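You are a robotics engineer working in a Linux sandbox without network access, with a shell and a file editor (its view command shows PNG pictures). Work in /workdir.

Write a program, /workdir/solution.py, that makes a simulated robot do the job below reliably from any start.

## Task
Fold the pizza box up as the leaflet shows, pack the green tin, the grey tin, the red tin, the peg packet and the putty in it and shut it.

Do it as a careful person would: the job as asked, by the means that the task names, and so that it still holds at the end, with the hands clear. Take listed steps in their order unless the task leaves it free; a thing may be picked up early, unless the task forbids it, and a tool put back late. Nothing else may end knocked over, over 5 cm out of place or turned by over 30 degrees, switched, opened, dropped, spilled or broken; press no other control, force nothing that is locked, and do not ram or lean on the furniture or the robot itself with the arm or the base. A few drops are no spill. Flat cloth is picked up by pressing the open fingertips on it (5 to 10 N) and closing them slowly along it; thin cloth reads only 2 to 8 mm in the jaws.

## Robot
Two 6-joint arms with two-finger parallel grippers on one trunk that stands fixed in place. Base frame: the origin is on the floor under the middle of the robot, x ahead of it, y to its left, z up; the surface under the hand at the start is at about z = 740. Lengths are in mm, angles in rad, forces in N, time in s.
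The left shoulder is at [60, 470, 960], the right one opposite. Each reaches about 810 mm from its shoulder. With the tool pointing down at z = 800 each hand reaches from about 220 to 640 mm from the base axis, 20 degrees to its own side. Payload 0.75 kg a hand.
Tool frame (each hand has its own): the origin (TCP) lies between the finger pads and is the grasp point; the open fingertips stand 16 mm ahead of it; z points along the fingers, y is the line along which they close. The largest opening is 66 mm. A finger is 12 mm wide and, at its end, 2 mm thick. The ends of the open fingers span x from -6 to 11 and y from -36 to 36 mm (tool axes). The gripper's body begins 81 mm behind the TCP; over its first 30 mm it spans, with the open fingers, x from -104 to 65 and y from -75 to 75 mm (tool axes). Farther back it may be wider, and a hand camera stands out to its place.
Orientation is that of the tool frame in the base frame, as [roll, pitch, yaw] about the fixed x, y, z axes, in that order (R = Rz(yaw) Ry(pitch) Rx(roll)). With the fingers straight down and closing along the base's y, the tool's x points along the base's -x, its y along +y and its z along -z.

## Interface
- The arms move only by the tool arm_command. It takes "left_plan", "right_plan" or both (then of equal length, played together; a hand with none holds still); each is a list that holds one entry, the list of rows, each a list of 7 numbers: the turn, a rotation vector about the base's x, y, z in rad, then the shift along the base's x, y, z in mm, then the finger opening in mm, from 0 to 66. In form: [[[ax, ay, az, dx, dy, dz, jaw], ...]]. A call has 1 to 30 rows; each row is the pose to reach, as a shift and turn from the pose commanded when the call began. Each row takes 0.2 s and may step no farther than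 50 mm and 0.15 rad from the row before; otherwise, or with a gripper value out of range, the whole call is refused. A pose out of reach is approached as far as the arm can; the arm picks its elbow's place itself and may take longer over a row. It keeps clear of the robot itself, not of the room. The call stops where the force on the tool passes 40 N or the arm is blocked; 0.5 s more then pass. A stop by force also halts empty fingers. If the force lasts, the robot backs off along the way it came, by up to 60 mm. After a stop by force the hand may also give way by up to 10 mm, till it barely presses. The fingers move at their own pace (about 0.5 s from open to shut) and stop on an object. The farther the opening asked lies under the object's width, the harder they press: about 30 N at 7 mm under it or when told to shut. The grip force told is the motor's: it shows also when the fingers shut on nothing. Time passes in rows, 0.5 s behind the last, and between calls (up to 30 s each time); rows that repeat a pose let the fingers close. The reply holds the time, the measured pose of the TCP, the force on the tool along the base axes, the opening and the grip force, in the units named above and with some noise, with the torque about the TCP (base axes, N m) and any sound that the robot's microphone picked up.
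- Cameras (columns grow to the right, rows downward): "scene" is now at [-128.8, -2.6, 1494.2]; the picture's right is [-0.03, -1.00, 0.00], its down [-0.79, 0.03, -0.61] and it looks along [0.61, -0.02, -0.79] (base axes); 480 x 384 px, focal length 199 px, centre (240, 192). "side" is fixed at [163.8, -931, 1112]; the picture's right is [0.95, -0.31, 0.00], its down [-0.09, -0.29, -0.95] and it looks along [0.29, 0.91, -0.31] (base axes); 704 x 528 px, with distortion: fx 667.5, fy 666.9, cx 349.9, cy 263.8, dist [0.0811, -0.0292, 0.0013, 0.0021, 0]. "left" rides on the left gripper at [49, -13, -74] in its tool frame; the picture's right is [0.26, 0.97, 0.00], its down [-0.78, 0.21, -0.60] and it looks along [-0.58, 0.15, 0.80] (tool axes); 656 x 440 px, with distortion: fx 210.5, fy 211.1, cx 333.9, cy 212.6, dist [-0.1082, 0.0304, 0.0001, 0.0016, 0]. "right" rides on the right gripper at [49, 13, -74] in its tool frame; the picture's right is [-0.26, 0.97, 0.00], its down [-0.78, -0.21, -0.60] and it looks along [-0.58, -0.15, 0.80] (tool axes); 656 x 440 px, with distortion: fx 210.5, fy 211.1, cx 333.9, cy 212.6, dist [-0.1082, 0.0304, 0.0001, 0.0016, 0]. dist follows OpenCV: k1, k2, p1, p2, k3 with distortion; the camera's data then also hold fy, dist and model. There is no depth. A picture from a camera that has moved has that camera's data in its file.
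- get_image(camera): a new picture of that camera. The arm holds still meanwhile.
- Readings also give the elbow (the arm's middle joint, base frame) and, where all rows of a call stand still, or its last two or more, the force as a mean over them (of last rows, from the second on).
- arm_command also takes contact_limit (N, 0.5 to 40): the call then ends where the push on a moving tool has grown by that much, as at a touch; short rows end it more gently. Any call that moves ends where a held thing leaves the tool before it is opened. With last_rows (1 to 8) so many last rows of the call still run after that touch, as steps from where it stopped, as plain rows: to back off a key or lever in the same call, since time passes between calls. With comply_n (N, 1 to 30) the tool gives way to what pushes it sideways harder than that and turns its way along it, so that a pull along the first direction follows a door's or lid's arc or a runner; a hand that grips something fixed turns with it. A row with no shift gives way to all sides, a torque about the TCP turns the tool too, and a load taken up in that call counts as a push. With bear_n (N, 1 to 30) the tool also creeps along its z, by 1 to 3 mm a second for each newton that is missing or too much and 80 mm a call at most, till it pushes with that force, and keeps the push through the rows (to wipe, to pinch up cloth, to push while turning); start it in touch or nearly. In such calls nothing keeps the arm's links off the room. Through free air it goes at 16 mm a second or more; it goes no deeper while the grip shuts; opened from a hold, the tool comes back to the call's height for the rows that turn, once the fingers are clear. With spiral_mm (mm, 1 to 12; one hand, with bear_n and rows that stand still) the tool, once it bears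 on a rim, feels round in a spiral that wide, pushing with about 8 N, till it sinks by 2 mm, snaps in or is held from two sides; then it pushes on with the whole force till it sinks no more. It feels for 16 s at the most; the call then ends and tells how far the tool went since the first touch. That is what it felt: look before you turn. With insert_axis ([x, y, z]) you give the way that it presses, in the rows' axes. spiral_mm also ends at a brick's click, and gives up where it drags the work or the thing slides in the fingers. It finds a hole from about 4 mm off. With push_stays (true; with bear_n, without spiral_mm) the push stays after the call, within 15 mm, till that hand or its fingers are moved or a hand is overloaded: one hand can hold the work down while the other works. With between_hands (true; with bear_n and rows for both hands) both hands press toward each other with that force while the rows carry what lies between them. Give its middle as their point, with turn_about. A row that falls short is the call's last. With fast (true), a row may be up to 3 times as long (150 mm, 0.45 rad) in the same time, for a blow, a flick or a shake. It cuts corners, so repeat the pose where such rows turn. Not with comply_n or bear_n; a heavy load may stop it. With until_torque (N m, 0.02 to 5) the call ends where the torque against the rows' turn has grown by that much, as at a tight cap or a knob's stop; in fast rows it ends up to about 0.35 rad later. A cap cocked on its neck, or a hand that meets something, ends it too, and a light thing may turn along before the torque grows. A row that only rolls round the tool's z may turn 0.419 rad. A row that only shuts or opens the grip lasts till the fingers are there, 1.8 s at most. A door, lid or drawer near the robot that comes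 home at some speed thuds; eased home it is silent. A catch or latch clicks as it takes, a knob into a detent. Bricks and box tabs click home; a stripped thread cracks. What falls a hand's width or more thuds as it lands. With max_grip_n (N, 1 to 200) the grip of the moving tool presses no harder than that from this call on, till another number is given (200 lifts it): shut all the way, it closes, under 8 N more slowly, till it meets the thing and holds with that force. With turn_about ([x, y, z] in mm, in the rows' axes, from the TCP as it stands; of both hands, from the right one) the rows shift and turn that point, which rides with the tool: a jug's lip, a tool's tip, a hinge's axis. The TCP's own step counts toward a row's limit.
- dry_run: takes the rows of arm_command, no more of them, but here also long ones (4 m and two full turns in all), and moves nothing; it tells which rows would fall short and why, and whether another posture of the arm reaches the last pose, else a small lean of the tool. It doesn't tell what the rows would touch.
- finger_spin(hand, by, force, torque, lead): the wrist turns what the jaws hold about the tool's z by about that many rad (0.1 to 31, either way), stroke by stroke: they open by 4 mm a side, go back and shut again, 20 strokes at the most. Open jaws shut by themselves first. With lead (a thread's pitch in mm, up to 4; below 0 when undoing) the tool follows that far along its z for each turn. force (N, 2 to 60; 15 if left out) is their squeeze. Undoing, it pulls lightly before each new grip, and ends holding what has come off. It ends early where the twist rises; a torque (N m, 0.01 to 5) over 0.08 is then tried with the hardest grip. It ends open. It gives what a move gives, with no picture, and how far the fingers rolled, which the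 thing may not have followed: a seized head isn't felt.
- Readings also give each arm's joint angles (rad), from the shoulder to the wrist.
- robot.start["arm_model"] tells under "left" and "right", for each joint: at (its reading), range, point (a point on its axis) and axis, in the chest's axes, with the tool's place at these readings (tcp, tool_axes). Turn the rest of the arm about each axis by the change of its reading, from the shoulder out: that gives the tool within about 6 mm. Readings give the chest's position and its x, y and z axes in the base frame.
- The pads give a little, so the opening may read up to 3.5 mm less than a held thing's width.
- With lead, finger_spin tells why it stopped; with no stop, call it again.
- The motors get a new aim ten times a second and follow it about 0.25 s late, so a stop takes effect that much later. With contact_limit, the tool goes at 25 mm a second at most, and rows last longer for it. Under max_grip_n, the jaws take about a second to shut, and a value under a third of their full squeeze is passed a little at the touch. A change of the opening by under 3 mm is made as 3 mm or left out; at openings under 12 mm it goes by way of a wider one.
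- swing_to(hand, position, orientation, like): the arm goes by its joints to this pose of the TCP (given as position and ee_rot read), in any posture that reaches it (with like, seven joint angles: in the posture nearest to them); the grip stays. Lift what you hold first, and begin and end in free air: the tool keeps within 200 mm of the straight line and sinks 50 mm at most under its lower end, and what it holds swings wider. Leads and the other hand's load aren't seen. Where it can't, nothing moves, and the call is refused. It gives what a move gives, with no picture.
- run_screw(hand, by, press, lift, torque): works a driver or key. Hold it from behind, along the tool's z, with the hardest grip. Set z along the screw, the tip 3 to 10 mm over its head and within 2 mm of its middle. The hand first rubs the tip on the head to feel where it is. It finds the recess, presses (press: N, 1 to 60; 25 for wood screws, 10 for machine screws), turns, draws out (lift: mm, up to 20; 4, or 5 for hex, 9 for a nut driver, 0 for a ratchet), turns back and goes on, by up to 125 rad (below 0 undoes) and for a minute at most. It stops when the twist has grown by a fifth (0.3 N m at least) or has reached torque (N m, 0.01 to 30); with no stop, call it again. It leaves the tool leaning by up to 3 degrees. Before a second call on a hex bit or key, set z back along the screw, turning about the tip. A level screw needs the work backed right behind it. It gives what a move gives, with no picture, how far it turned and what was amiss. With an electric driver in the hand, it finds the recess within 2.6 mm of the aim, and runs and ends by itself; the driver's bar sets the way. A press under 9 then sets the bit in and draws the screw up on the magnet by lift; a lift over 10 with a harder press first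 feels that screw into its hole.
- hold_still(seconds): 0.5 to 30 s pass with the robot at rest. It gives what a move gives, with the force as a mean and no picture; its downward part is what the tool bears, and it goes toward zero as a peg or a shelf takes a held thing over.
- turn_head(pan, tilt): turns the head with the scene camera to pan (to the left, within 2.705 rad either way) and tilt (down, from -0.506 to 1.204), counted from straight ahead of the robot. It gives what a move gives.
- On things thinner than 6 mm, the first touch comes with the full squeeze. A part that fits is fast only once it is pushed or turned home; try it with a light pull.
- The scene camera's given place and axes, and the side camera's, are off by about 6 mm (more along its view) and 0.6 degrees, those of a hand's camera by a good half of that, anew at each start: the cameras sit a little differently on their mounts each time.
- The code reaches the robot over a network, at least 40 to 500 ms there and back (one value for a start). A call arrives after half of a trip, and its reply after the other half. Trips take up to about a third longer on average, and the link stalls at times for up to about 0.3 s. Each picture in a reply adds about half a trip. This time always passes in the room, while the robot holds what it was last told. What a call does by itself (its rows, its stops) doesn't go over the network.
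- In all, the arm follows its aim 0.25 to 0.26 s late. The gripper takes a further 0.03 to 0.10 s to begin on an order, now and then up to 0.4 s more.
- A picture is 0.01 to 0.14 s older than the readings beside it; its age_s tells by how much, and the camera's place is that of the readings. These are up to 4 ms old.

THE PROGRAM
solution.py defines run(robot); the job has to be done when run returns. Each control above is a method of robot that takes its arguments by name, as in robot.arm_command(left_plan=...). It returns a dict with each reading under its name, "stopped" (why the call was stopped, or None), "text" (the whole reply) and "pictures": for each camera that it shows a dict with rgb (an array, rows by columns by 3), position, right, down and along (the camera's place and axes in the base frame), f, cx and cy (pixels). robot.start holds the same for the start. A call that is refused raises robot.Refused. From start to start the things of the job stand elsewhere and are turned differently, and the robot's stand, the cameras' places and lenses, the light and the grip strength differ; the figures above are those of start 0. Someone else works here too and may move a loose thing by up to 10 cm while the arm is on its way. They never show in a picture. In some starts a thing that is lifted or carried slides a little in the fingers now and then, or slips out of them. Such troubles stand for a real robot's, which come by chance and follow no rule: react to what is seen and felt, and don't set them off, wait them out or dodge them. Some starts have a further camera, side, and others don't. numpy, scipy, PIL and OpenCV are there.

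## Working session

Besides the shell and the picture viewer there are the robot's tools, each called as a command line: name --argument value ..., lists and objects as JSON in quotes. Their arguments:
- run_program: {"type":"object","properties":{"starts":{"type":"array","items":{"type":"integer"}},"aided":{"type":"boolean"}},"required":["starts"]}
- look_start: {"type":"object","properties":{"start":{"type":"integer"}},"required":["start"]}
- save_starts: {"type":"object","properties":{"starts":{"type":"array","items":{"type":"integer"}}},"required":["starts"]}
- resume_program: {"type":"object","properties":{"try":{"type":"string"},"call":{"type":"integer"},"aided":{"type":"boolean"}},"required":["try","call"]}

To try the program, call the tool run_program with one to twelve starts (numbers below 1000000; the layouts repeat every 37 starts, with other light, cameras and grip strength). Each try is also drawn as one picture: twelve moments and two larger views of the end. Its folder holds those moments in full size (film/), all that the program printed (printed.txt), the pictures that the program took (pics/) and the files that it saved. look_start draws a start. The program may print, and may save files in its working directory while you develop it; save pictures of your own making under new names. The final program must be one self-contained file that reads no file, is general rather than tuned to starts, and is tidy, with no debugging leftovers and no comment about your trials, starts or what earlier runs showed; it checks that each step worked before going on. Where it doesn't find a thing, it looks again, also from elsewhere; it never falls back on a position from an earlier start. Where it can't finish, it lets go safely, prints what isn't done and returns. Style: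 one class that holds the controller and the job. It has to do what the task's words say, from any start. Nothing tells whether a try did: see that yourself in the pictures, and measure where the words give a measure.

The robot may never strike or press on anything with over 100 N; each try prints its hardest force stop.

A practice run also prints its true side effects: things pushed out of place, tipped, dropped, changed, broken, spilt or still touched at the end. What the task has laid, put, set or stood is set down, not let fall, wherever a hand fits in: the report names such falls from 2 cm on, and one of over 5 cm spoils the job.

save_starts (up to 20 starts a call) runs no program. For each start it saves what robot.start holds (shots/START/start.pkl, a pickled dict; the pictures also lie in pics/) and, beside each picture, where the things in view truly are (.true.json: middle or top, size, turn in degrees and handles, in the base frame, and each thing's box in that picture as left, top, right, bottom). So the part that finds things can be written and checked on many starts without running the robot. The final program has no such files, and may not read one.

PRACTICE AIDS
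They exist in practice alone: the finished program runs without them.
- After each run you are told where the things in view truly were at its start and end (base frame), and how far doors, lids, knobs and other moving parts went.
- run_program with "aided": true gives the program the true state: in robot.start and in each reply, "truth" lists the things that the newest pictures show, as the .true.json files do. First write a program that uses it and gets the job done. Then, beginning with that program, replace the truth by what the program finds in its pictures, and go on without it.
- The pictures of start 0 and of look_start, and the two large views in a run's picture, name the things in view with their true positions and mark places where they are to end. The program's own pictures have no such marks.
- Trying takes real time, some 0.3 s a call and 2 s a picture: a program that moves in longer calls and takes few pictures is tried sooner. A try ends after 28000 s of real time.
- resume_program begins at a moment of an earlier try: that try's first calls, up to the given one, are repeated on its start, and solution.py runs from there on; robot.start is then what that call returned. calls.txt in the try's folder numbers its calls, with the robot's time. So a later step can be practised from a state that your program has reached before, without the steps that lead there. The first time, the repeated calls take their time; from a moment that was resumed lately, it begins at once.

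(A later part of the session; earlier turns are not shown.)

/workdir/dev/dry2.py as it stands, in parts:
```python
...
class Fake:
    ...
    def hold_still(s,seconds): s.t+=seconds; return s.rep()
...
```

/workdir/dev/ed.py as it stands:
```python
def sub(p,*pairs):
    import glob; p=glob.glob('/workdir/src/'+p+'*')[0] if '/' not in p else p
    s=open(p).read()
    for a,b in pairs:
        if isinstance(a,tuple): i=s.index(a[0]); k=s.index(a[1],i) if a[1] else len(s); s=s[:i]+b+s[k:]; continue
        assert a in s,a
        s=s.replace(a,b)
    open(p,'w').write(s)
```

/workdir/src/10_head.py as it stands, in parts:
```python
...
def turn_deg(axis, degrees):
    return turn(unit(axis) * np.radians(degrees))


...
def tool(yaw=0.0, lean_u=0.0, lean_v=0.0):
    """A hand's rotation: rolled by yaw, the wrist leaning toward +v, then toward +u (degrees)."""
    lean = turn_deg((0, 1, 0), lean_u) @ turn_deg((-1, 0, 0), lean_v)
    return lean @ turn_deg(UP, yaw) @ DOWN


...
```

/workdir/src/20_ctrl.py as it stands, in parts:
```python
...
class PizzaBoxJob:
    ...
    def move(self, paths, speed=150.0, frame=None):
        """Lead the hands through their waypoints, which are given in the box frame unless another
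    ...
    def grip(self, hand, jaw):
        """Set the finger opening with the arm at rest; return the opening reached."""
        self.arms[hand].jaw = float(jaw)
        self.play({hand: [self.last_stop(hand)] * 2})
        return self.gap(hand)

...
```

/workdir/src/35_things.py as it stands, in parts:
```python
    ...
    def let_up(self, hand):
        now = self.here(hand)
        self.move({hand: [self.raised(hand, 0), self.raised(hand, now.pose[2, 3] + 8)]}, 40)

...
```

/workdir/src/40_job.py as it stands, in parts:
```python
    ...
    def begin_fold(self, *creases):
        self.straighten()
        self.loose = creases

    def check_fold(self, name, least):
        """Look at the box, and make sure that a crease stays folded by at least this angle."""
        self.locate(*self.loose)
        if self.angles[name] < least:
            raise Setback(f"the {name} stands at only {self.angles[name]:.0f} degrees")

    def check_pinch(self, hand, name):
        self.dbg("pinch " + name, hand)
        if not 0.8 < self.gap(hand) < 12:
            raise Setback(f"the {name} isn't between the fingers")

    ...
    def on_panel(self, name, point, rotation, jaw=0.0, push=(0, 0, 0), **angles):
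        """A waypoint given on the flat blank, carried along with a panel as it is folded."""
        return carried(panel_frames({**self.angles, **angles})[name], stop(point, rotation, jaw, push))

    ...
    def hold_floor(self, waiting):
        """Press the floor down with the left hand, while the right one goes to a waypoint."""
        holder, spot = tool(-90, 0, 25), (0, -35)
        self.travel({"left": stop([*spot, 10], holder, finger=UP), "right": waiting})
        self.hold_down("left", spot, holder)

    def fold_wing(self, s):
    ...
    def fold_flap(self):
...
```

```bash
cd /workdir && ./py - <<'E'
from ed import sub
sub('40',
(("    def fold_wing(","    def fold_flap("),'''    def fold_wing(self, s):
        name = "far wing" if s > 0 else "near wing"
        rotation = turn_deg(UP, 4 + 18 * s) @ tool(90 + 90 * s, 0, -90)

        def pinch(angle, jaw=0.0, v=-297):
            return self.on_panel(name, (s * (WING_U + 39.5), v, CARD / 2), rotation, jaw,
                                 (0, -2 * (jaw == 0), 0), **{name: angle})
        self.begin_fold(name, "back", "flap")
        start = self.angles[name]
        end = 158 if start < 70 else np.clip(158 + (92 - start) / SPRING_BACK, 158, 170)
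        self.hold_floor(pinch(start, OPEN, -400))
        self.move({"right": [pinch(start, OPEN)]})
        self.grip("right", 0)
        self.check_pinch("right", name)
        self.move({"right": [pinch(angle) for angle in np.linspace(start, end, 14)]}, 70)
        self.dbg("turned", "right")
        self.robot.hold_still(seconds=10)
        self.move({"right": [pinch(angle) for angle in (135, 120, 105, 90)]}, 70)
        self.grip("right", 24)
        self.move({"right": [pinch(90, 24, -400)]})
        self.angles[name] = 89
        self.let_up("left")
        self.check_fold(name, 88.5 if start < 70 else 86)

'''))
sub('10',("WORK_PLACE =","SPRING_BACK = 0.6  # the share of a fold that stays\nWORK_PLACE ="))
E
sed -n '/STEP 14 /,$p' runs/056_start0/out.txt | cut -c1-170 | grep -v CHECKPOINT | head -40; for s in 1 3 4 7; do sed -n '/STEP 14 /,/STEP 19/p' runs/056_start$s/out.txt | grep -E " set | plan " | cut -c1-110; done
```

```text
== STEP 14 packing the green tin
[286] plan green tin [555.2 151.2   0. ] left lean (0, 0) w 33.0 to [399.4  25.7   1.6] cost 30 | box=400 -22 741 y1 t0 flap=70 lid=-1.1
[288] glance [559.  152.5   0. ] 0.74 err [-1.8  2.5  0. ] z 752 tilt 0 |
[290] took L [161.9 167.3   3.4] e[ 0.  -0.5 -1.1] g31 f[-2  1  4] |
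[292] set L [ 1.  44.7  6.9] e[1.  0.7 0.6] g32 f[ 1 -1  5] |
[295] glance [398.2  27.    1.6] 0.87 err [-2.3  1.4  0. ] z 755 tilt 0 |
== STEP 15 packing the grey tin
[296] plan grey tin [646.5 123.8   0. ] left lean (-35, 0) w 33.0 to [574.  200.    0.5] cost 82 |
[298] glance [647.8 126.2   0. ] 0.85 err [-4.8  3.2  0. ] z 752 tilt 0 | lid=-1.2
[300] took L [256.5 137.8  10.4] e[1.4 0.9 2.9] g31 f[-3  1  2] |
[302] set L [185.1 214.6  10.1] e[ 1.6 -0.3  3.6] g31 f[-6  4  7] |
[305] glance [576.5 198.8   0.5] 0.74 err [-3.7  1.9  0. ] z 752 tilt 0 |
[305] plan grey tin [576.5 198.8   0.5] left lean (5, 0) w 33.0 to [345.9   0.7   3.7] cost 49 |
[308] glance [579.  200.    0.5] 0.93 err [-1.2  3.2  0. ] z 752 tilt 0 |
[310] took L [183.4 214.2   2.9] e[-0.2 -0.7 -2.1] g31 f[-3  1  5] |
[313] set L [-54.3  19.8   7. ] e[ 0.6 -0.2  0.2] g31 f[0 0 1] |
[316] glance [347.1   0.7   3.7] 0.82 err [0.9 0.6 0. ] z 755 tilt 0 |
== STEP 16 packing the red tin
[317] plan red tin [ 574. -280.    0.] right lean (-15, 0) w 33.0 to [453.9   2.7   4.7] cost 83 |
[319] glance [ 572.8 -280.     0. ] 0.94 err [1.3 0.1 0. ] z 752 tilt 0 | back=28
[321] took R [ 167.3 -263.7    5.3] e[-0.4 -1.4 -0.5] g32 f[5 1 5] |
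[323] set R [57.3 19.5  9.3] e[ 0.7 -0.5  1.6] g32 f[-1 -2  4] |
[326] glance [458.9   1.5   4.7] 0.90 err [ 1.6 -0.6  0. ] z 755 tilt 0 |
== STEP 17 packing the peg packet
[327] plan peg packet [ 598.  -385.5   -1. ] right lean (0, 10) w 36.0 to [437.  -57.6   4.7] cost 46 |
[329] glance [ 597.2 -385.1   -1. ] 0.96 err [ 2.8  1.3 -0.4] z 749 tilt 0 |
[331] took R [ 187.5 -370.7    2.8] e[-2.6 -0.4 -4.7] g36 f[-7 -1  4] |
[333] set R [ 34.3 -39.5   8.2] e[-1.7  0.5 -1.1] g36 f[0 0 2] |
[336] glance [434.5 -60.2   4.7] 0.99 err [ 0.8 -2.5  1.3] z 752 tilt 0 |
== STEP 18 packing the putty
[337] plan putty [ 574.5 -191.7    1.3] right lean (5, 0) w 34.0 to [365.  -58.9   3.7] cost 67 |
[339] glance [ 574.4 -190.9    1.3] 0.94 err [2.1 1.2 0.1] z 750 tilt 0 |
[341] took R [ 170.6 -174.2    2.8] e[-0.5  0.7 -2.1] g33 f[6 2 6] |
[343] set R [-38.9 -38.9   7.1] e[-2.2  1.5  0.3] g33 f[1 1 2] |
[346] glance [363.  -58.1   3.7] 0.94 err [ 1.3 -0.1 -0.2] z 753 tilt 0 |
== STEP 19 shutting the lid
[350] fit 0.94 [400.1 -18.2   1.1] err [ 1.  -0.8  0.7] top=90(87) front=93(90) FFE=98(90) NFE=97(90) FW=93(89) flap=85(70)
[355] up L [ 0.3 93.4 39.7] e[ 0.3  1.8 -2.2] g22 f[ 1 -1  7] R [ -1.7 -74.8  69.2] e[-1.7  2.1 -0.9] g66 f[-4 -4  4] | FBE=90 NBE=90 back=91 box=399 -21 741 y1 t0 lid=56
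[356] left away R [ -1.6 -74.5  68.7] e[-1.6  2.4 -1.4] g66 f[-2 -4  4] |
[357] down R [ -1.6 -69.8  60.2] e[-1.6  1.6 -0.2] g66 f[-4 -4  4] | lid=66
[292] plan green tin [675.2 143.8   0. ] left lean (40, 0) w 33.0 to [574.  185.    0.5] cost 83 | box=393 -18
[298] set L [190.4 202.9   7.8] e[-0.2  0.3  0.9] g32 f[-4  4  4] |
[301] plan green tin [572.8 186.2   0.5] left lean (5, 0) w 33.0 to [392.1  25.1   2.1] cost 33 |
[307] set L [-1.2 44.6  5.5] e[-1.2 -0.3 -1.3] g32 f[0 0 2] |
[311] plan grey tin [572.8  91.2   0. ] left lean (-25, 0) w 33.0 to [446.5   2.    0.5] cost 70 |
[317] set L [57.9 18.1 10.1] e[-0.4 -1.9  1.6] g32 f[0 4 2] |
[321] plan red tin [ 575.2 -283.8    0. ] right lean (-10, 0) w 33.0 to [338.5   0.3   3.2] cost 60 |
[328] set R [-55.5  19.2  10.8] e[ 0.2 -0.8  3.5] g32 f[-4 -5  7] |
[332] plan peg packet [ 574.8 -196.4    1.7] right lean (5, 0) w 36.0 to [357.4 -59.4   3.7] cost 77 |
[339] set R [-37.8 -39.9   7.6] e[-1.   0.6  0.9] g34 f[0 1 4] |
[343] plan putty [ 529.1 -375.2    2.1] right lean (5, 0) w 34.0 to [429.4 -58.3   5.8] cost 49 |
[350] set R [ 37.1 -40.2  10.1] e[0.3 0.2 3.4] g33 f[-3 -3  7] |
[280] plan green tin [575.2 201.2   0. ] left lean (0, 0) w 33.0 to [409.1  37.1   1.5] cost 31 | box=403 -10 
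[286] set L [-1.  43.7  5.7] e[-1.  -0.3 -0.6] g31 f[0 0 2] |
[290] plan grey tin [631.5 236.2   0. ] left lean (20, 0) w 33.0 to [462.3  11.5  -0. ] cost 60 |
[296] set L [57.3 18.8  9.9] e[-0.1 -1.2  1.8] g31 f[-6  8  4] |
[300] plan red tin [464.  298.8   0. ] left lean (5, 0) w 33.0 to [354.4  14.7  -0. ] cost 42 |
[307] set L [-55.6  19.4   6.9] e[-0.8 -0.6  0.1] g31 f[-1  2  5] |
[311] plan peg packet [ 575.  -194.4    1. ] right lean (0, -10) w 36.0 to [442.6 -47.9   1.5] cost 67 |
[317] set R [ 36.8 -39.5   9.3] e[0.8 0.5 0. ] g36 f[1 0 2] |
[321] plan putty [ 534.3 -374.1    1. ] right lean (0, 10) w 34.0 to [370.6 -45.8   1.5] cost 38 |
[328] set R [-36.9 -39.7  10.7] e[-0.9  0.3  1.4] g35 f[0 0 6] |
[292] plan green tin [576.5 123.8   0. ] left lean (-15, 0) w 33.0 to [398.   14.6   5.2] cost 68 | NW=87 box=
[298] set L [ 0.1 30.4  9.9] e[0.1 1.  2.3] g32 f[0 0 4] |
[302] plan grey tin [649.  243.8   0. ] left lean (20, 0) w 33.0 to [451.9   1.8  -0. ] cost 66 |
[308] set L [58.3 18.5 13.3] e[ 0.9 -1.5  5.2] g32 f[-5  9  6] |
[312] plan red tin [491.5 260.    0. ] left lean (0, 0) w 33.0 to [343.9   3.4   5.7] cost 39 |
[319] set L [-55.6  20.1  10.2] e[-1.6  0.1  3.9] g32 f[-2  2  7] |
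[323] plan peg packet [554.2 184.5   0.6] left lean (5, 10) w 36.0 to [361.  -56.9   5.7] cost 51 |
[330] set L [-36.9 -41.1  10.5] e[-1.6 -0.7  0.8] g36 f[ 1 -1  2] |
[334] plan putty [ 530.  -373.2    1. ] right lean (0, 10) w 34.0 to [433.  -57.9   5.2] cost 52 |
[342] set R [ 36.  -40.1  11.1] e[-0.  -0.1  1.8] g35 f[ 0 -1  7] |
[310] plan green tin [574. 110.   0.] left lean (-15, 0) w 33.0 to [393.2  17.6   5.8] cost 84 | box=389 -14 7
[316] set L [ 0.  29.5  7.1] e[ 0.   0.1 -0.5] g32 f[ 1 -1  2] |
[320] plan grey tin [525.2 188.8   0. ] left lean (0, 0) w 33.0 to [339.5   4.4   0.5] cost 43 |
[326] set L [-55.6  19.8   6.5] e[-1.6 -0.2  0.2] g31 f[ 1 -1  4] |
[330] plan red tin [589. 170.   0.] left lean (15, 0) w 33.0 to [447.5   6.9   0. ] cost 56 |
[337] set L [55.5 20.8  7.5] e[-1.1  0.8 -0.1] g32 f[-5  6  4] |
[341] plan peg packet [576.2  54.4   1.6] left lean (-25, 10) w 36.0 to [430.9 -53.5   2.1] cost 90 |
[347] set L [ 39.6 -47.3  17. ] e[ 1.5 -3.6  5.4] g34 f[-4  7  5] | back=29 box=391 -16 741 y1 t0
[351] plan putty [ 562.9 -184.7    0.7] right lean (-10, 10) w 34.0 to [358.9 -55.2   1.6] cost 54 |
[357] set R [-34.6 -39.2  11.6] e[ 1.4 -0.9  1.4] g35 f[ 1 -1  4] |
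```

```bash
cd /workdir; ls; wc -l src/*; cp -r src tmp/src_ctx7_start; cat src/10_head.py
```

```text
dev
geo.py
lay.py
o
pics
py
runs
s
shots
show.py
solution.py
src
start0
tmp
  403 src/10_head.py
  248 src/20_ctrl.py
  274 src/30_vision.py
  205 src/35_things.py
  366 src/40_job.py
    3 src/90_main.py
 1499 total
"""Fold a pizza box from its flat blank, pack five things into it and shut it."""

import re
from contextlib import suppress
from functools import partial
from itertools import product
from types import SimpleNamespace

import cv2
import numpy as np
from scipy.ndimage import map_coordinates
from scipy.spatial.transform import Rotation

# ---------------------------------------------------------------- the robot
HANDS = {"left": 1, "right": -1}
JOINTS = [0, 1, 3, 4, 5, 6]
TABLE_Z = 740.0
STAND_X, STAND_Z = 179.0, 833.0
TIP = np.array([3.0, 0.0, 16.0])
TIP_CORNERS = np.array([[5.3, -33.3, -0.3], [5.3, 33.3, -0.3]])
TIP_HALF = 5.3
OPEN = 66.0
UP = np.array([0.0, 0.0, 1.0])
DOWN = np.diag([-1.0, 1.0, -1.0])
ROW_TIME, ROW_SHIFT, ROW_TURN = 0.2, 48.0, 0.14
MOST_PUSH = 30.0
BASE = np.eye(4)

# The hand as boxes in the fingertip frame: from and to in x, in y from its middle, and in z.
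FINGER_BOXES = np.array([[-9, 9, 0, 7, -12, 0], [-14, 14, 0, 12, -26, -12],
                         [-20, 20, 0, 19, -44, -26], [-27, 27, 0, 28, -91, -44]])
BODY_BOXES = np.array([[-30, 30, 0, 75, -116, -91], [30, 62, 0, 28, -111, -91],
                       [-113, -30, 0, 25, -151, -111], [-33, 33, 0, 33, -245, -116]])

# Joint lag in rad: sag per unit of gravity load, and friction without and with that load.
LINK_WEIGHTS = np.array([0.8, 0.35, 1.0])
SAG = np.array([0.0, 24.8, 26.3, 74.0, 49.0, 0.0]) / 1000
FRICTION = np.array([4.9, 1.2, 6.0, 2.2, 2.0, 5.0]) / 1000
LOAD_FRICTION = np.array([0.0, 14.5, 3.7, 9.0, 9.0, 0.0]) / 1000
STIFFNESS = np.array([90, 265, 227, 78, 80, 20]) * 1000.0  # N mm per rad

# Spread of what is calibrated: joint zeros, shift and tilt of an arm's foot, camera mount.
ARM_SPREAD = np.array([.015, .012, .012, .045, .045, .045, 8, 8, 5, .003, .003,
                       2.5, 2.5, 3, .004, .004, .004])
CAMERA_SPREAD = np.array([5, 5, 8, .008, .008, .008])

# ---------------------------------------------------------------- the box
# Box frame: origin on the table under the middle of the floor, u across the blank away from
# the robot, v toward the front wall, w up.
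CARD = 2.8
SIDE_U, WALL_V, EAR_V, WALL_H = 91.5, 96.6, 93.2, 53.0
TOP_V, INNER_V, INNER_END_V = 149.6, 156.3, 206.3
WING_U, WING_END_U, FLAP_V, FLAP_END_V = 86.9, 131.5, 332.6, 378.0
SPRING_BACK = 0.6  # the share of a fold that stays
WORK_PLACE = np.array([395.0, -12.0, 0.0])  # x, y and turn at which both hands reach every panel

# ---------------------------------------------------------------- the things to pack
# A colour is a cone in the plane of red over green and blue over green (logarithms against the
# white table): its direction, its half opening in degrees, and where its apex lies.
THINGS = {
    name: SimpleNamespace(size=np.array(size, float), round=size[0] == size[1],
                          hue=np.array(hue), opening=opening, apex=apex)
    for name, size, hue, opening, apex in (
        ("green tin", (33, 33, 24), (-0.99, -0.15), 22, 0.18),
        ("grey tin", (33, 33, 24), (-0.7, 0.7), 33, -0.14),
        ("red tin", (33, 33, 24), (1.0, -0.05), 28, 0.18),
        ("peg packet", (53, 36, 18), (0.08, -1.0), 16, 0.2),
        ("putty", (58, 34, 20), (-0.6, 0.8), 26, 0.15))}
TIN_HOMES = np.array([(-54, 32), (0, 44), (54, 32)])  # in the box frame
BLOCK_HOMES = np.array([(-36, -40), (36, -40)])
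PARKING = [(574, y) for y in range(-370, 201, 15)] + [(525, 190), (530, -372)]
LEAFLET_X, LEAFLET_SLOPE = 610.0, 0.5

# Where the left and the right hand look from: x, y, height, yaw, lean along x and along y.
BOX_STATION = ((395, 125, 160, -90, 0, 10), (395, -300, 200, 90, 0, -10))
SEARCH_STATIONS = (((500, 150, 210, 0, -18, 8), (500, -220, 210, 0, -18, -5)),
                   ((390, 70, 200, 0, -8, 12), (390, -250, 200, 0, -8, 0)),
                   ((570, 250, 190, 0, -22, 0), (560, -350, 190, 0, -18, 0)),
                   ((300, 130, 200, 0, 0, 5), (300, -250, 200, 0, 0, -5)))


def mirrored(half):
    return half + [(-u, v) for u, v in reversed(half)]


def make_panels():
    """Each panel's parent, a point and the direction of its crease, and its flat outline."""
    table = {
        "floor": (None, (0, 0), (1, 0), mirrored([(SIDE_U, WALL_V), (SIDE_U, -WALL_V)])),
        "front": ("floor", (0, WALL_V), (1, 0), mirrored([(92.5, TOP_V), (92.5, WALL_V)])),
        "top": ("front", (0, TOP_V), (1, 0), mirrored([(88.7, INNER_V), (88.7, TOP_V)])),
        "inner": ("top", (0, INNER_V), (1, 0), mirrored(
            [(33, INNER_END_V), (34, 209.2), (67, 209.2), (68, INNER_END_V), (86, INNER_END_V),
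             (88.5, INNER_V)])),
        "back": ("floor", (0, -WALL_V), (-1, 0), mirrored([(90, -WALL_V), (90, -TOP_V)])),
        "lid": ("back", (0, -TOP_V), (-1, 0), mirrored([(WING_U, -TOP_V), (WING_U, -FLAP_V)])),
        "flap": ("lid", (0, -FLAP_V), (-1, 0), mirrored([(82.3, -FLAP_V), (70.2, -FLAP_END_V)])),
    }
    for name, s in (("far", 1), ("near", -1)):
        side = [(SIDE_U, EAR_V), (144.4, EAR_V), (144.4, -EAR_V), (SIDE_U, -EAR_V)]
        front_ear = [(94, EAR_V), (94, 152), (132.4, 152), (142.3, 133.5), (142.3, EAR_V)]
        back_ear = [(142.3, -EAR_V), (142.3, -134), (132.6, -153.4), (94, -153.4), (94, -EAR_V)]
        wing = [(WING_U, -157.7), (98.4, -160.9), (107.7, -168.2), (116.8, -179.5),
                (124.1, -191.5), (WING_END_U, -207.7), (WING_END_U, -309.8), (WING_U, -327.6)]
        for part, parent, point, axis, outline in (
                ("side", "floor", (SIDE_U, 0), (0, -s), side),
                ("front ear", name + " side", (118, EAR_V), (1, 0), front_ear),
                ("back ear", name + " side", (118, -EAR_V), (-1, 0), back_ear),
                ("wing", "lid", (WING_U, -241), (0, -s), wing)):
            table[f"{name} {part}"] = (parent, (s * point[0], point[1]), axis,
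                                       [(s * u, v) for u, v in outline[::s]])
    return {name: SimpleNamespace(parent=parent, point=np.array([*point, CARD / 2]),
                                  axis=np.array([*axis, 0.0]),
                                  outline=np.array([(u, v, CARD / 2) for u, v in outline]))
            for name, (parent, point, axis, outline) in table.items()}


PANELS = make_panels()


# ---------------------------------------------------------------- geometry
def unit(vector):
    vector = np.asarray(vector, float)
    return vector / (np.linalg.norm(vector, axis=-1, keepdims=True) + 1e-12)


def turn(vector):
    return cv2.Rodrigues(np.asarray(vector, float))[0]


def turn_vector(rotation):
    return Rotation.from_matrix(rotation).as_rotvec()


def turn_deg(axis, degrees):
    return turn(unit(axis) * np.radians(degrees))


def pose(rotation=None, position=(0, 0, 0)):
    result = np.eye(4)
    if rotation is not None:
        result[:3, :3] = rotation
    result[:3, 3] = position
    return result


def inverse(frame):
    return pose(frame[:3, :3].T, -frame[:3, :3].T @ frame[:3, 3])


def apply(frame, points):
    return np.asarray(points, float) @ frame[:3, :3].T + frame[:3, 3]


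def about(rotation, point):
    return pose(rotation, point - rotation @ point)


def shifted(frame, shift):
    return pose(frame[:3, :3], frame[:3, 3] + shift)


def step_toward(start, end):
    """The end pose, or the pose on the way to it that one row may reach."""
    shift, spin = end[:3, 3] - start[:3, 3], turn_vector(end[:3, :3] @ start[:3, :3].T)
    share = 1 / max(1, np.linalg.norm(shift) / ROW_SHIFT, np.linalg.norm(spin) / ROW_TURN)
    return pose(turn(share * spin) @ start[:3, :3], start[:3, 3] + share * shift)


def cos(degrees):
    return np.cos(np.radians(degrees))


def sin(degrees):
    return np.sin(np.radians(degrees))


def tool(yaw=0.0, lean_u=0.0, lean_v=0.0):
    """A hand's rotation: rolled by yaw, the wrist leaning toward +v, then toward +u (degrees)."""
    lean = turn_deg((0, 1, 0), lean_u) @ turn_deg((-1, 0, 0), lean_v)
    return lean @ turn_deg(UP, yaw) @ DOWN


def stop(position, rotation, jaw=0.0, push=(0, 0, 0), finger=(0, 0, 0)):
    """A waypoint. The position is that of the middle between the fingertips, or else that of
    the lowest inner corner of the fingertip which lies in the direction `finger`."""
    side = np.sign(np.round(rotation[:, 1] @ finger, 3))
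    corner = (np.clip(-60 * rotation[2, 0], -TIP_HALF, TIP_HALF) * np.any(finger), side * jaw / 2, 0)
    return SimpleNamespace(pose=pose(rotation, position - rotation @ corner), jaw=float(jaw),
                           push=np.array(push, float))


def carried(frame, waypoint):
    return SimpleNamespace(pose=frame @ waypoint.pose, jaw=waypoint.jaw,
                           push=frame[:3, :3] @ waypoint.push)


def on_table(place):
    return pose(turn((0, 0, place[2])), (place[0], place[1], TABLE_Z))


def panel_frames(angles):
    """For each panel the map from flat-blank coordinates to the box frame."""
    frames = {None: np.eye(4)}
    for name, panel in PANELS.items():
        fold = about(turn_deg(panel.axis, angles.get(name, 0.0)), panel.point)
        frames[name] = frames[panel.parent] @ fold
    del frames[None]
    return frames


def within(outline, points):
    """Which of the 2D points lie inside the polygon."""
    x, y = points[..., 0, None], points[..., 1, None]
    a, b = outline, np.roll(outline, -1, axis=0)
    cross = a[:, 0] + (y - a[:, 1]) * (b[:, 0] - a[:, 0]) / (b[:, 1] - a[:, 1] + 1e-9)
    return (((a[:, 1] > y) != (b[:, 1] > y)) & (x < cross)).sum(-1) % 2 == 1


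def on_blank(points):
    return np.any([within(panel.outline, points) for panel in PANELS.values()], axis=0)


def make_rim(step=4.0):
    """Points round all panels of the flat blank, their outward normals and their panels."""
    points, normals, owners = [], [], []
    for k, panel in enumerate(PANELS.values()):
        for a, b in zip(panel.outline, np.roll(panel.outline, -1, axis=0)):
            length, along = np.linalg.norm(b - a), unit(b - a)
            for t in np.linspace(2, length - 2, int(length / step)) if length > 6 else ():
                points.append(a + along * t)
                normals.append(np.cross(UP, along))
                owners.append(k)
    return SimpleNamespace(points=np.array(points), normals=np.array(normals), owners=np.array(owners))


RIM = make_rim()


def folded(angles, owners, points, weight=1.0):
    """Points of the flat blank (directions, with weight 0) in the frame of the folded box."""
    frames = np.array(list(panel_frames(angles).values()))[owners]
    return np.einsum("nij,nj->ni", frames[:, :3, :3], points) + weight * frames[:, :3, 3]


def cast(eye, points, level=0.0):
    """Where the lines from the eye through the points meet a level; heights count from the table."""
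    return eye[:2] + (points - eye)[..., :2] * (eye[2] - level) / np.maximum(eye[2] - points[..., 2:], 10)


def top_face(name, place):
    """The outline of a thing's top face, with its height above the table."""
    thing, angles = THINGS[name], np.radians(np.arange(0, 360, 22.5))
    ring = np.c_[np.cos(angles), np.sin(angles)]
    if not thing.round:
        ring /= np.abs(ring).max(1, keepdims=True)
    return apply(on_table(place), np.c_[ring / 2, np.ones(16)] * thing.size) - TABLE_Z * UP


def clearance(target, jaw, obstacles, load=None):
    """The least distance of the hand, and of a load of that size, from the obstacle points."""
    boxes = [FINGER_BOXES + (0, 0, jaw / 2, jaw / 2, 0, 0), BODY_BOXES]
    if load is not None:
        boxes.append([[-load[0] / 2, load[0] / 2, 0, jaw / 2, -load[2], 8]])
    boxes, local = np.vstack(boxes)[:, None], apply(inverse(target), obstacles)
    local[:, 1] = np.abs(local[:, 1])
    local = local[(np.abs(local[:, 0]) < 150) & (local[:, 1] < 110)]
    beyond = np.maximum(np.maximum(boxes[..., ::2] - local, local - boxes[..., 1::2]), 0)
    return np.sqrt((beyond ** 2).sum(-1).min(initial=35.0 ** 2))


# ---------------------------------------------------------------- fitting
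def climb(score, values, steps, scales):
    """Raise the score by trying steps, ever finer ones; return the values and their score."""
    best = score(values)
    for scale, step in product(scales, steps):
        for trial in [values + k * scale * step for k in (-1, 1, -2, 2, -3, 3)]:
            gain = score(trial) - best
            if gain > 0:
                values, best = trial, best + gain
    return values, best


def descend(values, prior, spread, terms):
    """Robust Gauss-Newton steps on the values, in place. A term holds a misfit function,
    the indices of the values that it depends on, its weight and its outlier scale."""
    for _ in range(3):
        normal = np.diag(1 / spread ** 2)
        slope = normal @ (values - prior)
        for misfit, free, weight, scale in terms:
            residual, columns = misfit(), []
            for k in free:
                values[k] += spread[k] * 1e-4
                columns.append((misfit() - residual) / (spread[k] * 1e-4))
                values[k] -= spread[k] * 1e-4
            jacobian = np.array(columns)
            weighted = jacobian * weight / (1 + (residual / scale) ** 2) ** 1.5
            normal[np.ix_(free, free)] += weighted @ jacobian.T
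            slope[free] += weighted @ residual
        values -= np.linalg.solve(normal, slope)


# ---------------------------------------------------------------- pictures
def camera_mount(hand):
    """The hand camera's nominal pose in the fingertip frame."""
    s = HANDS[hand]
    along = unit([-0.577, 0.1528 * s, 0.802])
    right = unit([0.256 * s, 0.9667, 0.0])
    return pose(np.c_[right, np.cross(along, right), along], [48.7, -12.87 * s, -74.9] - TIP)


def project(view, camera, points):
    """Pixels of the points, and whether they lie in the picture."""
    local = (points - camera[:3, 3]) @ camera[:3, :3]
    ahead = local[..., 2] > 0.36 * np.linalg.norm(local, axis=-1)
    depth = np.where(ahead, local[..., 2], 1e6)
    x, y = local[..., 0] / depth, local[..., 1] / depth
    k1, k2, p1, p2, k3 = view.dist
    r2 = x * x + y * y
    gain = 1 + r2 * (k1 + r2 * (k2 + r2 * k3))
    column = (x * gain + 2 * p1 * x * y + p2 * (r2 + 2 * x * x)) * view.lens[0, 0] + view.lens[0, 2]
    row = (y * gain + p1 * (r2 + 2 * y * y) + 2 * p2 * x * y) * view.lens[1, 1] + view.lens[1, 2]
    height, width = view.tan.shape
    seen = ahead & (column > 3) & (column < width - 4) & (row > 3) & (row < height - 4)
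    return np.stack([column, row], axis=-1), seen


def sample(image, pixels):
    return map_coordinates(image, [pixels[..., 1], pixels[..., 0]], order=1, mode="nearest")


def plan_grid(low, high, cell, height=0.0):
    """A grid of points at a height above the table."""
    x, y = np.meshgrid(*(np.arange(a, b, cell) for a, b in zip(low, high)), indexing="ij")
    return np.stack([x, y, np.full(x.shape, TABLE_Z + height)], axis=-1)


def covered(votes, grid, polygons):
    """The sum of the votes on a grid that lie within any of the polygons."""
    mask, cell = np.zeros(votes.shape, np.uint8), grid[1, 0, 0] - grid[0, 0, 0]
    for polygon in polygons:
        corners = (polygon - grid[0, 0, :2])[:, ::-1] * 16 / cell
        cv2.fillPoly(mask, [np.round(corners).astype(np.int32)], 1, shift=4)
    return float((votes * mask).sum())


def shades(colour):
    """Lightness, red over green and blue over green, as logarithms against the table nearby."""
    red, green, blue = np.moveaxis(np.log(colour + 10), 2, 0)
    logs = np.dstack([(red + green + blue) / 3, red - green, blue - green])
    least = colour.min(2)
    white = np.median(logs[least >= np.percentile(least, 92)], axis=0)
    plain = (np.abs(logs - white) < (0.45, 0.08, 0.1)).all(2)[..., None] + np.float32(1e-4)
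    sums = np.dstack([(logs - white) * (plain > 1), plain])[::8, ::8]
    sums = cv2.resize(cv2.GaussianBlur(sums, (0, 0), 7), least.shape[::-1])
    return logs - white - sums[..., :3] / (sums[..., 3:] + 0.02)


def likeness(view, name):
    """For each pixel, from 0 to 1, whether it has the colour of the thing."""
    thing = THINGS[name]
    along, across = (view.shade[..., 1:] @ axis for axis in (thing.hue, thing.hue[::-1] * (1, -1)))
    depth = (along - thing.apex) * sin(thing.opening) - np.abs(across) * cos(thing.opening)
    return np.clip(0.5 + depth / 0.03, 0, 1)


def ring_mean(plan, cell, inner, outer, weight=np.ones_like):
    """For each cell of a plan the mean over a ring round it, weighted according to the bearing."""
    count = int(outer / cell) + 1
    x, y = np.mgrid[-count:count + 1, -count:count + 1] * cell
    ring = np.clip(0.5 + np.minimum(np.hypot(x, y) - inner, outer - np.hypot(x, y)) / cell, 0, 1)
    return cv2.filter2D(plan.astype(np.float32), -1, ring * weight(np.arctan2(y, x)) / ring.sum())


def roundness(plan, cell, inner, outer):
    """For each cell of a plan, up to 1, how clearly an edge runs all round it between these radii."""
    dx, dy = np.gradient(plan, cell)
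    power = dx * dx + dy * dy + 0.02 ** 2
    parts = (((dx * dx - dy * dy) / power, np.cos), (2 * dx * dy / power, np.sin))
    sectors = [sum(ring_mean(part, cell, inner, outer, lambda a: 6 * wave(2 * a) * (a // (np.pi / 3) % 6 == k))
                   for part, wave in parts) for k in range(6)]
    return (np.mean(sectors, axis=0) + np.min(sectors, axis=0)) / 2


def image_normals(view, camera, points, normals, tangents):
    """Pixels of points on an edge, the edge's outward normals there, and which are in view."""
    pixels, seen = project(view, camera, points)
    along = project(view, camera, points + tangents)[0] - pixels
    across = unit(np.stack([along[:, 1], -along[:, 0]], axis=1))
    outward = project(view, camera, points + normals)[0] - pixels
    return pixels, across * np.sign((outward * across).sum(1))[:, None], seen


def strongest_step(strength, offsets, reach):
    """For each row of edge strengths, the sub-pixel offset of its best peak and the peak."""
    rows = np.arange(len(strength))
    best = 3 + np.argmax(strength[:, 3:-3] * np.exp(-0.5 * (offsets[3:-3] / reach) ** 2), axis=1)
    near = best[:, None] + np.arange(-3, 4)
    peak = strength[rows, best]
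    weight = np.maximum(strength[rows[:, None], near] - 0.4 * peak[:, None], 0) + 1e-9
    return (weight * offsets[near]).sum(1) / weight.sum(1), peak
```

```bash
cd /workdir; cat src/20_ctrl.py
```

```text
class Setback(Exception):
    """A step did not go as planned."""


class PizzaBoxJob:
    """The controller of both arms, their perception, and the job itself."""

    def __init__(self, robot):
        self.robot = robot
        self.reply = robot.start
        self.arms = {hand: self.make_arm(hand) for hand in HANDS}
        self.errors = {name: np.zeros(len(ARM_SPREAD if name in HANDS else CAMERA_SPREAD))
                       for name in robot.start["pictures"]}
        self.place = np.zeros(3)
        self.angles = {name: 0.0 for name in PANELS}
        self.things = {}
        self.sounds = []
        self.loose = ()
        for hand in HANDS:
            self.resync(hand)

    # ------------------------------------------------------------ kinematics
    def make_arm(self, hand):
        model = self.reply["arm_model"][hand]
        points = np.array(model["point"])[JOINTS] + np.round(self.reply["chest position"])
        upper = points[2] - points[1]
        forward = np.cross(model["axis"][1], (0, 0, 1))
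        return SimpleNamespace(
            shoulder=points[1], upper=np.linalg.norm(upper),
            kink=np.arctan2(upper @ forward, upper[2]) - model["at"][1],
            fore=np.linalg.norm(points[4] - points[2]),
            hand=TIP + (0, 0, np.linalg.norm(np.subtract(model["tcp"], model["point"][5]))),
            limits=np.array(model["range"])[JOINTS], sense=-HANDS[hand], jaw=OPEN,
            joints=None, command=None, drift=np.zeros(6), push=np.zeros(3),
            most_push=MOST_PUSH)

    def chain(self, hand, joints):
        """Fingertip pose, joint places and joint axes of the nominal arm."""
        arm, q = self.arms[hand], joints
        waist = turn((0, 0, arm.sense * q[0]))
        fore = waist @ turn((0, q[1] + q[2] - np.pi / 2, 0)) @ turn((arm.sense * q[3], 0, 0))
        end = fore @ turn((0, q[4], 0)) @ turn((arm.sense * q[5], 0, 0)) @ turn((0, np.pi / 2, 0))
        lift = q[1] + arm.kink
        elbow = arm.shoulder + waist @ (np.sin(lift), 0, np.cos(lift)) * arm.upper
        wrist = elbow + fore[:, 0] * arm.fore
        places = np.array([arm.shoulder, arm.shoulder, elbow, wrist, wrist, wrist])
        axes = np.array([arm.sense * waist[:, 2], waist[:, 1], waist[:, 1],
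                         arm.sense * fore[:, 0], fore[:, 1], arm.sense * end[:, 2]])
        return pose(end, wrist + end @ arm.hand), places, axes

    def nominal_joints(self, hand, target):
        """Joint angles of the nominal arm for a fingertip pose, elbow up and wrist down."""
        arm = self.arms[hand]
        x, y, z = target[:3, 3] - target[:3, :3] @ arm.hand - arm.shoulder
        span = min(np.linalg.norm([x, y, z]), arm.upper + arm.fore - 0.01)
        a, b = arm.upper, arm.fore
        lift = np.arctan2(np.hypot(x, y), z) - np.arccos((a * a + span ** 2 - b * b) / (2 * a * span))
        bend = np.pi - np.arccos((a * a + b * b - span ** 2) / (2 * a * b))
        heading = np.arctan2(y, x)
        fore = turn((0, 0, heading)) @ turn((0, lift + bend - np.pi / 2, 0))
        rest = fore.T @ target[:3, :3] @ turn((0, -np.pi / 2, 0))
        return np.array([arm.sense * heading, lift - arm.kink, bend + arm.kink,
                         arm.sense * np.arctan2(rest[1, 0], -rest[2, 0]),
                         np.arccos(np.clip(rest[0, 0], -1, 1)),
                         arm.sense * np.arctan2(rest[0, 1], rest[0, 2])])

    def foot_error(self, hand):
        error = self.errors[hand]
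        return shifted(about(turn((*error[9:11], 0)), self.arms[hand].shoulder), error[6:9])

    def tip_at(self, hand, joints):
        """Where the fingertips truly are at these joint readings."""
        return self.foot_error(hand) @ self.chain(hand, joints + self.errors[hand][:6])[0]

    def joints_for(self, hand, target):
        nominal = self.nominal_joints(hand, inverse(self.foot_error(hand)) @ target)
        return nominal - self.errors[hand][:6]

    def slack(self, hand, target):
        """How far (rad) the pose keeps the joints from their limits and singular postures."""
        joints, limits = self.joints_for(hand, target), self.arms[hand].limits
        return min(*(joints - limits[:, 0] - 0.08), *(limits[:, 1] - 0.08 - joints),
                   joints[2] - 0.62, joints[4] - 0.25)

    def read_joints(self, hand):
        rotation = Rotation.from_euler("xyz", self.reply[hand + "_ee_rot"]).as_matrix()
        return self.nominal_joints(
            hand, pose(rotation, self.reply[hand + "_position"] + rotation @ TIP))

    def tip(self, hand):
        """Where the fingertips have got to."""
        return self.tip_at(hand, self.read_joints(hand))

    def lag(self, hand):
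        """How far the fingertips are from where they were sent, in the box's axes."""
        return (self.tip(hand) - self.aim(hand))[:3, 3] @ self.box()[:3, :3]

    def aim(self, hand):
        """Where the fingertips were last sent."""
        return self.tip_at(hand, self.arms[hand].joints)

    def command_for(self, hand, joints, drift):
        """The TCP command that lands the soft arm on these joints when they move as in drift."""
        frame, places, axes = self.chain(hand, joints)
        masses = np.array([places[2], places[4], places[4] + 100 * frame[:3, 2]])
        levers = np.cross(masses[None] - places[:, None], (0, 0, -0.001))
        moments = np.einsum("jmk,jk->jm", levers, axes)
        moments[3:, 0] = 0
        load = moments @ LINK_WEIGHTS
        sent = joints - SAG * load + drift * (FRICTION + LOAD_FRICTION * np.abs(load))
        sent += self.strain(hand, joints)
        return self.chain(hand, sent)[0] @ pose(None, -TIP)

    def strain(self, hand, joints):
        """How far the joints must be overdriven for the fingertips to push as wanted."""
        arm, (frame, places, axes) = self.arms[hand], self.chain(hand, joints)
        push = arm.push / max(1, np.linalg.norm(arm.push) / arm.most_push)
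        return np.cross(axes, frame[:3, 3] - places) @ push / STIFFNESS

    # ------------------------------------------------------------ motion
    def resync(self, hand):
        """Take the command from the readings, where it isn't known."""
        arm = self.arms[hand]
        arm.joints, arm.drift, arm.push = self.read_joints(hand), np.zeros(6), np.zeros(3)
        arm.command = self.command_for(hand, arm.joints, arm.drift)

    def anchor(self, hand):
        """Command the hand to where it is, so that its command is known again."""
        self.resync(hand)
        self.swing(hand, self.tip(hand))

    def swing(self, hand, target):
        """Go to a pose in free air by an absolute command, so that the command is known."""
        arm = self.arms[hand]
        joints = self.joints_for(hand, target)
        drift = np.clip((joints - arm.joints) / 0.02, -1, 1)
        command = self.command_for(hand, joints, drift)
        self.reply = self.robot.swing_to(
            hand=hand, position=command[:3, 3].tolist(),
            orientation=Rotation.from_matrix(command[:3, :3]).as_euler("xyz").tolist(),
            like=np.insert(joints, 2, 0.0).tolist())
        arm.joints, arm.drift, arm.command = joints, drift, command

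    def between(self, hand, start, end):
        """A function for the poses from start to end; the wrist rolls the way that it can."""
        normal = np.cross(start[:3, 2], end[:3, 2])
        lean = unit(normal) * np.arctan2(np.linalg.norm(normal), start[:3, 2] @ end[:3, 2])
        roll = turn_vector((turn(lean) @ start[:3, :3]).T @ end[:3, :3])[2]
        wrist = self.joints_for(hand, end)[5] - self.joints_for(hand, start)[5]
        roll += 2 * np.pi * round((self.arms[hand].sense * wrist - roll) / (2 * np.pi))
        shift = end[:3, 3] - start[:3, 3]

        def at(t):
            return pose(turn(lean * t) @ start[:3, :3] @ turn((0, 0, roll * t)),
                        start[:3, 3] + shift * t)
        return at, np.linalg.norm(shift), np.hypot(np.linalg.norm(lean), roll)

    def last_stop(self, hand):
        arm = self.arms[hand]
        return SimpleNamespace(pose=self.aim(hand), jaw=arm.jaw, push=arm.push)

    def move(self, paths, speed=150.0, frame=None):
        """Lead the hands through their waypoints, which are given in the box frame unless another
        frame is named. Two hands keep step waypoint by waypoint."""
        frame = self.box() if frame is None else frame
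        stops = {hand: [self.last_stop(hand)] + [carried(frame, point) for point in path]
                 for hand, path in paths.items()}
        rows = {hand: [] for hand in paths}
        for k in range(max(map(len, stops.values())) - 1):
            ends = {hand: (path + path[-1:] * (k + 1))[k:k + 2] for hand, path in stops.items()}
            legs, count = {}, 0.01
            for hand, (a, b) in ends.items():
                legs[hand], length, angle = self.between(hand, a.pose, b.pose)
                count = max(count, (length + abs(b.jaw - a.jaw) / 4) / (speed * ROW_TIME),
                            angle / np.clip(speed / 500, 0.04, 0.11),
                            np.linalg.norm(b.push - a.push) / 3)
            for t in np.linspace(0, 1, int(np.ceil(count - 0.001)) + 1)[1:]:
                for hand, (a, b) in ends.items():
                    rows[hand].append(SimpleNamespace(
                        pose=legs[hand](t), jaw=a.jaw + (b.jaw - a.jaw) * t,
                        push=a.push + (b.push - a.push) * t))
        # The jaws answer about a row sooner than the arm does, so they are told a row later.
        if any(len({point.jaw for point in path}) > 1 for path in stops.values()):
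            for hand, points in rows.items():
                jaws = [self.arms[hand].jaw] + [point.jaw for point in points]
                rows[hand] = [SimpleNamespace(pose=point.pose, jaw=jaw, push=point.push)
                              for point, jaw in zip(points + points[-1:], jaws)]
        self.play(rows)

    def plan(self, hand, points):
        """The rows of one call for these waypoints (base frame)."""
        arm, rows = self.arms[hand], []
        origin = arm.command
        for point in points:
            before = arm.joints + self.strain(hand, arm.joints)
            arm.joints = self.joints_for(hand, point.pose)
            arm.push, arm.jaw = point.push, float(np.clip(point.jaw, 0, OPEN))
            step = arm.joints + self.strain(hand, arm.joints) - before
            arm.drift = np.clip(arm.drift + step / 0.0005, -1, 1)
            arm.command = step_toward(arm.command, self.command_for(hand, arm.joints, arm.drift))
            rows.append([*turn_vector(arm.command[:3, :3] @ origin[:3, :3].T).tolist(),
                         *(arm.command[:3, 3] - origin[:3, 3]).tolist(), arm.jaw])
        return rows

    def play(self, rows):
        """Send waypoints (base frame) as they are, one a row."""
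        if any(self.slack(hand, point.pose) < -0.2 for hand in rows for point in rows[hand]):
            raise Setback("a pose is out of reach")
        while any(rows.values()):
            plans = {hand + "_plan": [self.plan(hand, points[:30])] for hand, points in rows.items()}
            self.reply = self.robot.arm_command(**plans)
            self.sounds += re.findall(r"\w+", str(self.reply.get("heard")))
            done = self.take_up(rows, self.reply["stopped"]) if self.reply["stopped"] else 30
            rows = {hand: points[done:] for hand, points in rows.items()}

    def take_up(self, rows, reason):
        """After a harmless stop, bring both hands back to where they left off, and tell the row.
        Card that yields between the jaws reads as a slip, and a firm press as an overload."""
        goals = {hand: [self.last_stop(hand)] for hand in HANDS}
        harmless = "held thing" in reason
        for hand, arm in self.arms.items():
            push = min(np.linalg.norm(arm.push), arm.most_push)
            if hand in reason and "force" in reason and push > 19.5:
                arm.most_push, harmless = push - 4, True
            self.anchor(hand)
        row = re.search(r"row (\d+)", reason)
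        if not (row and harmless):
            raise Setback(reason)
        goals.update({hand: points[:int(row[1])][-1:] for hand, points in rows.items()})
        self.move({hand: [stop(point.pose[:3, 3], point.pose[:3, :3], point.jaw), point]
                   for hand, (point,) in goals.items()}, 40, BASE)
        return int(row[1])

    def grip(self, hand, jaw):
        """Set the finger opening with the arm at rest; return the opening reached."""
        self.arms[hand].jaw = float(jaw)
        self.play({hand: [self.last_stop(hand)] * 2})
        return self.gap(hand)

    def reachable(self, hand, target, margin=0.1):
        """The pose, leant toward the shoulder by as much as the arm needs to reach it."""
        axis = np.cross((0, 0, 1), self.arms[hand].shoulder - target[:3, 3])
        for degrees in range(0, 60, 3):
            leant = pose(turn_deg(axis, degrees) @ target[:3, :3], target[:3, 3])
            if self.joints_for(hand, leant)[2] > 0.62 + margin:
                break
        return leant
```

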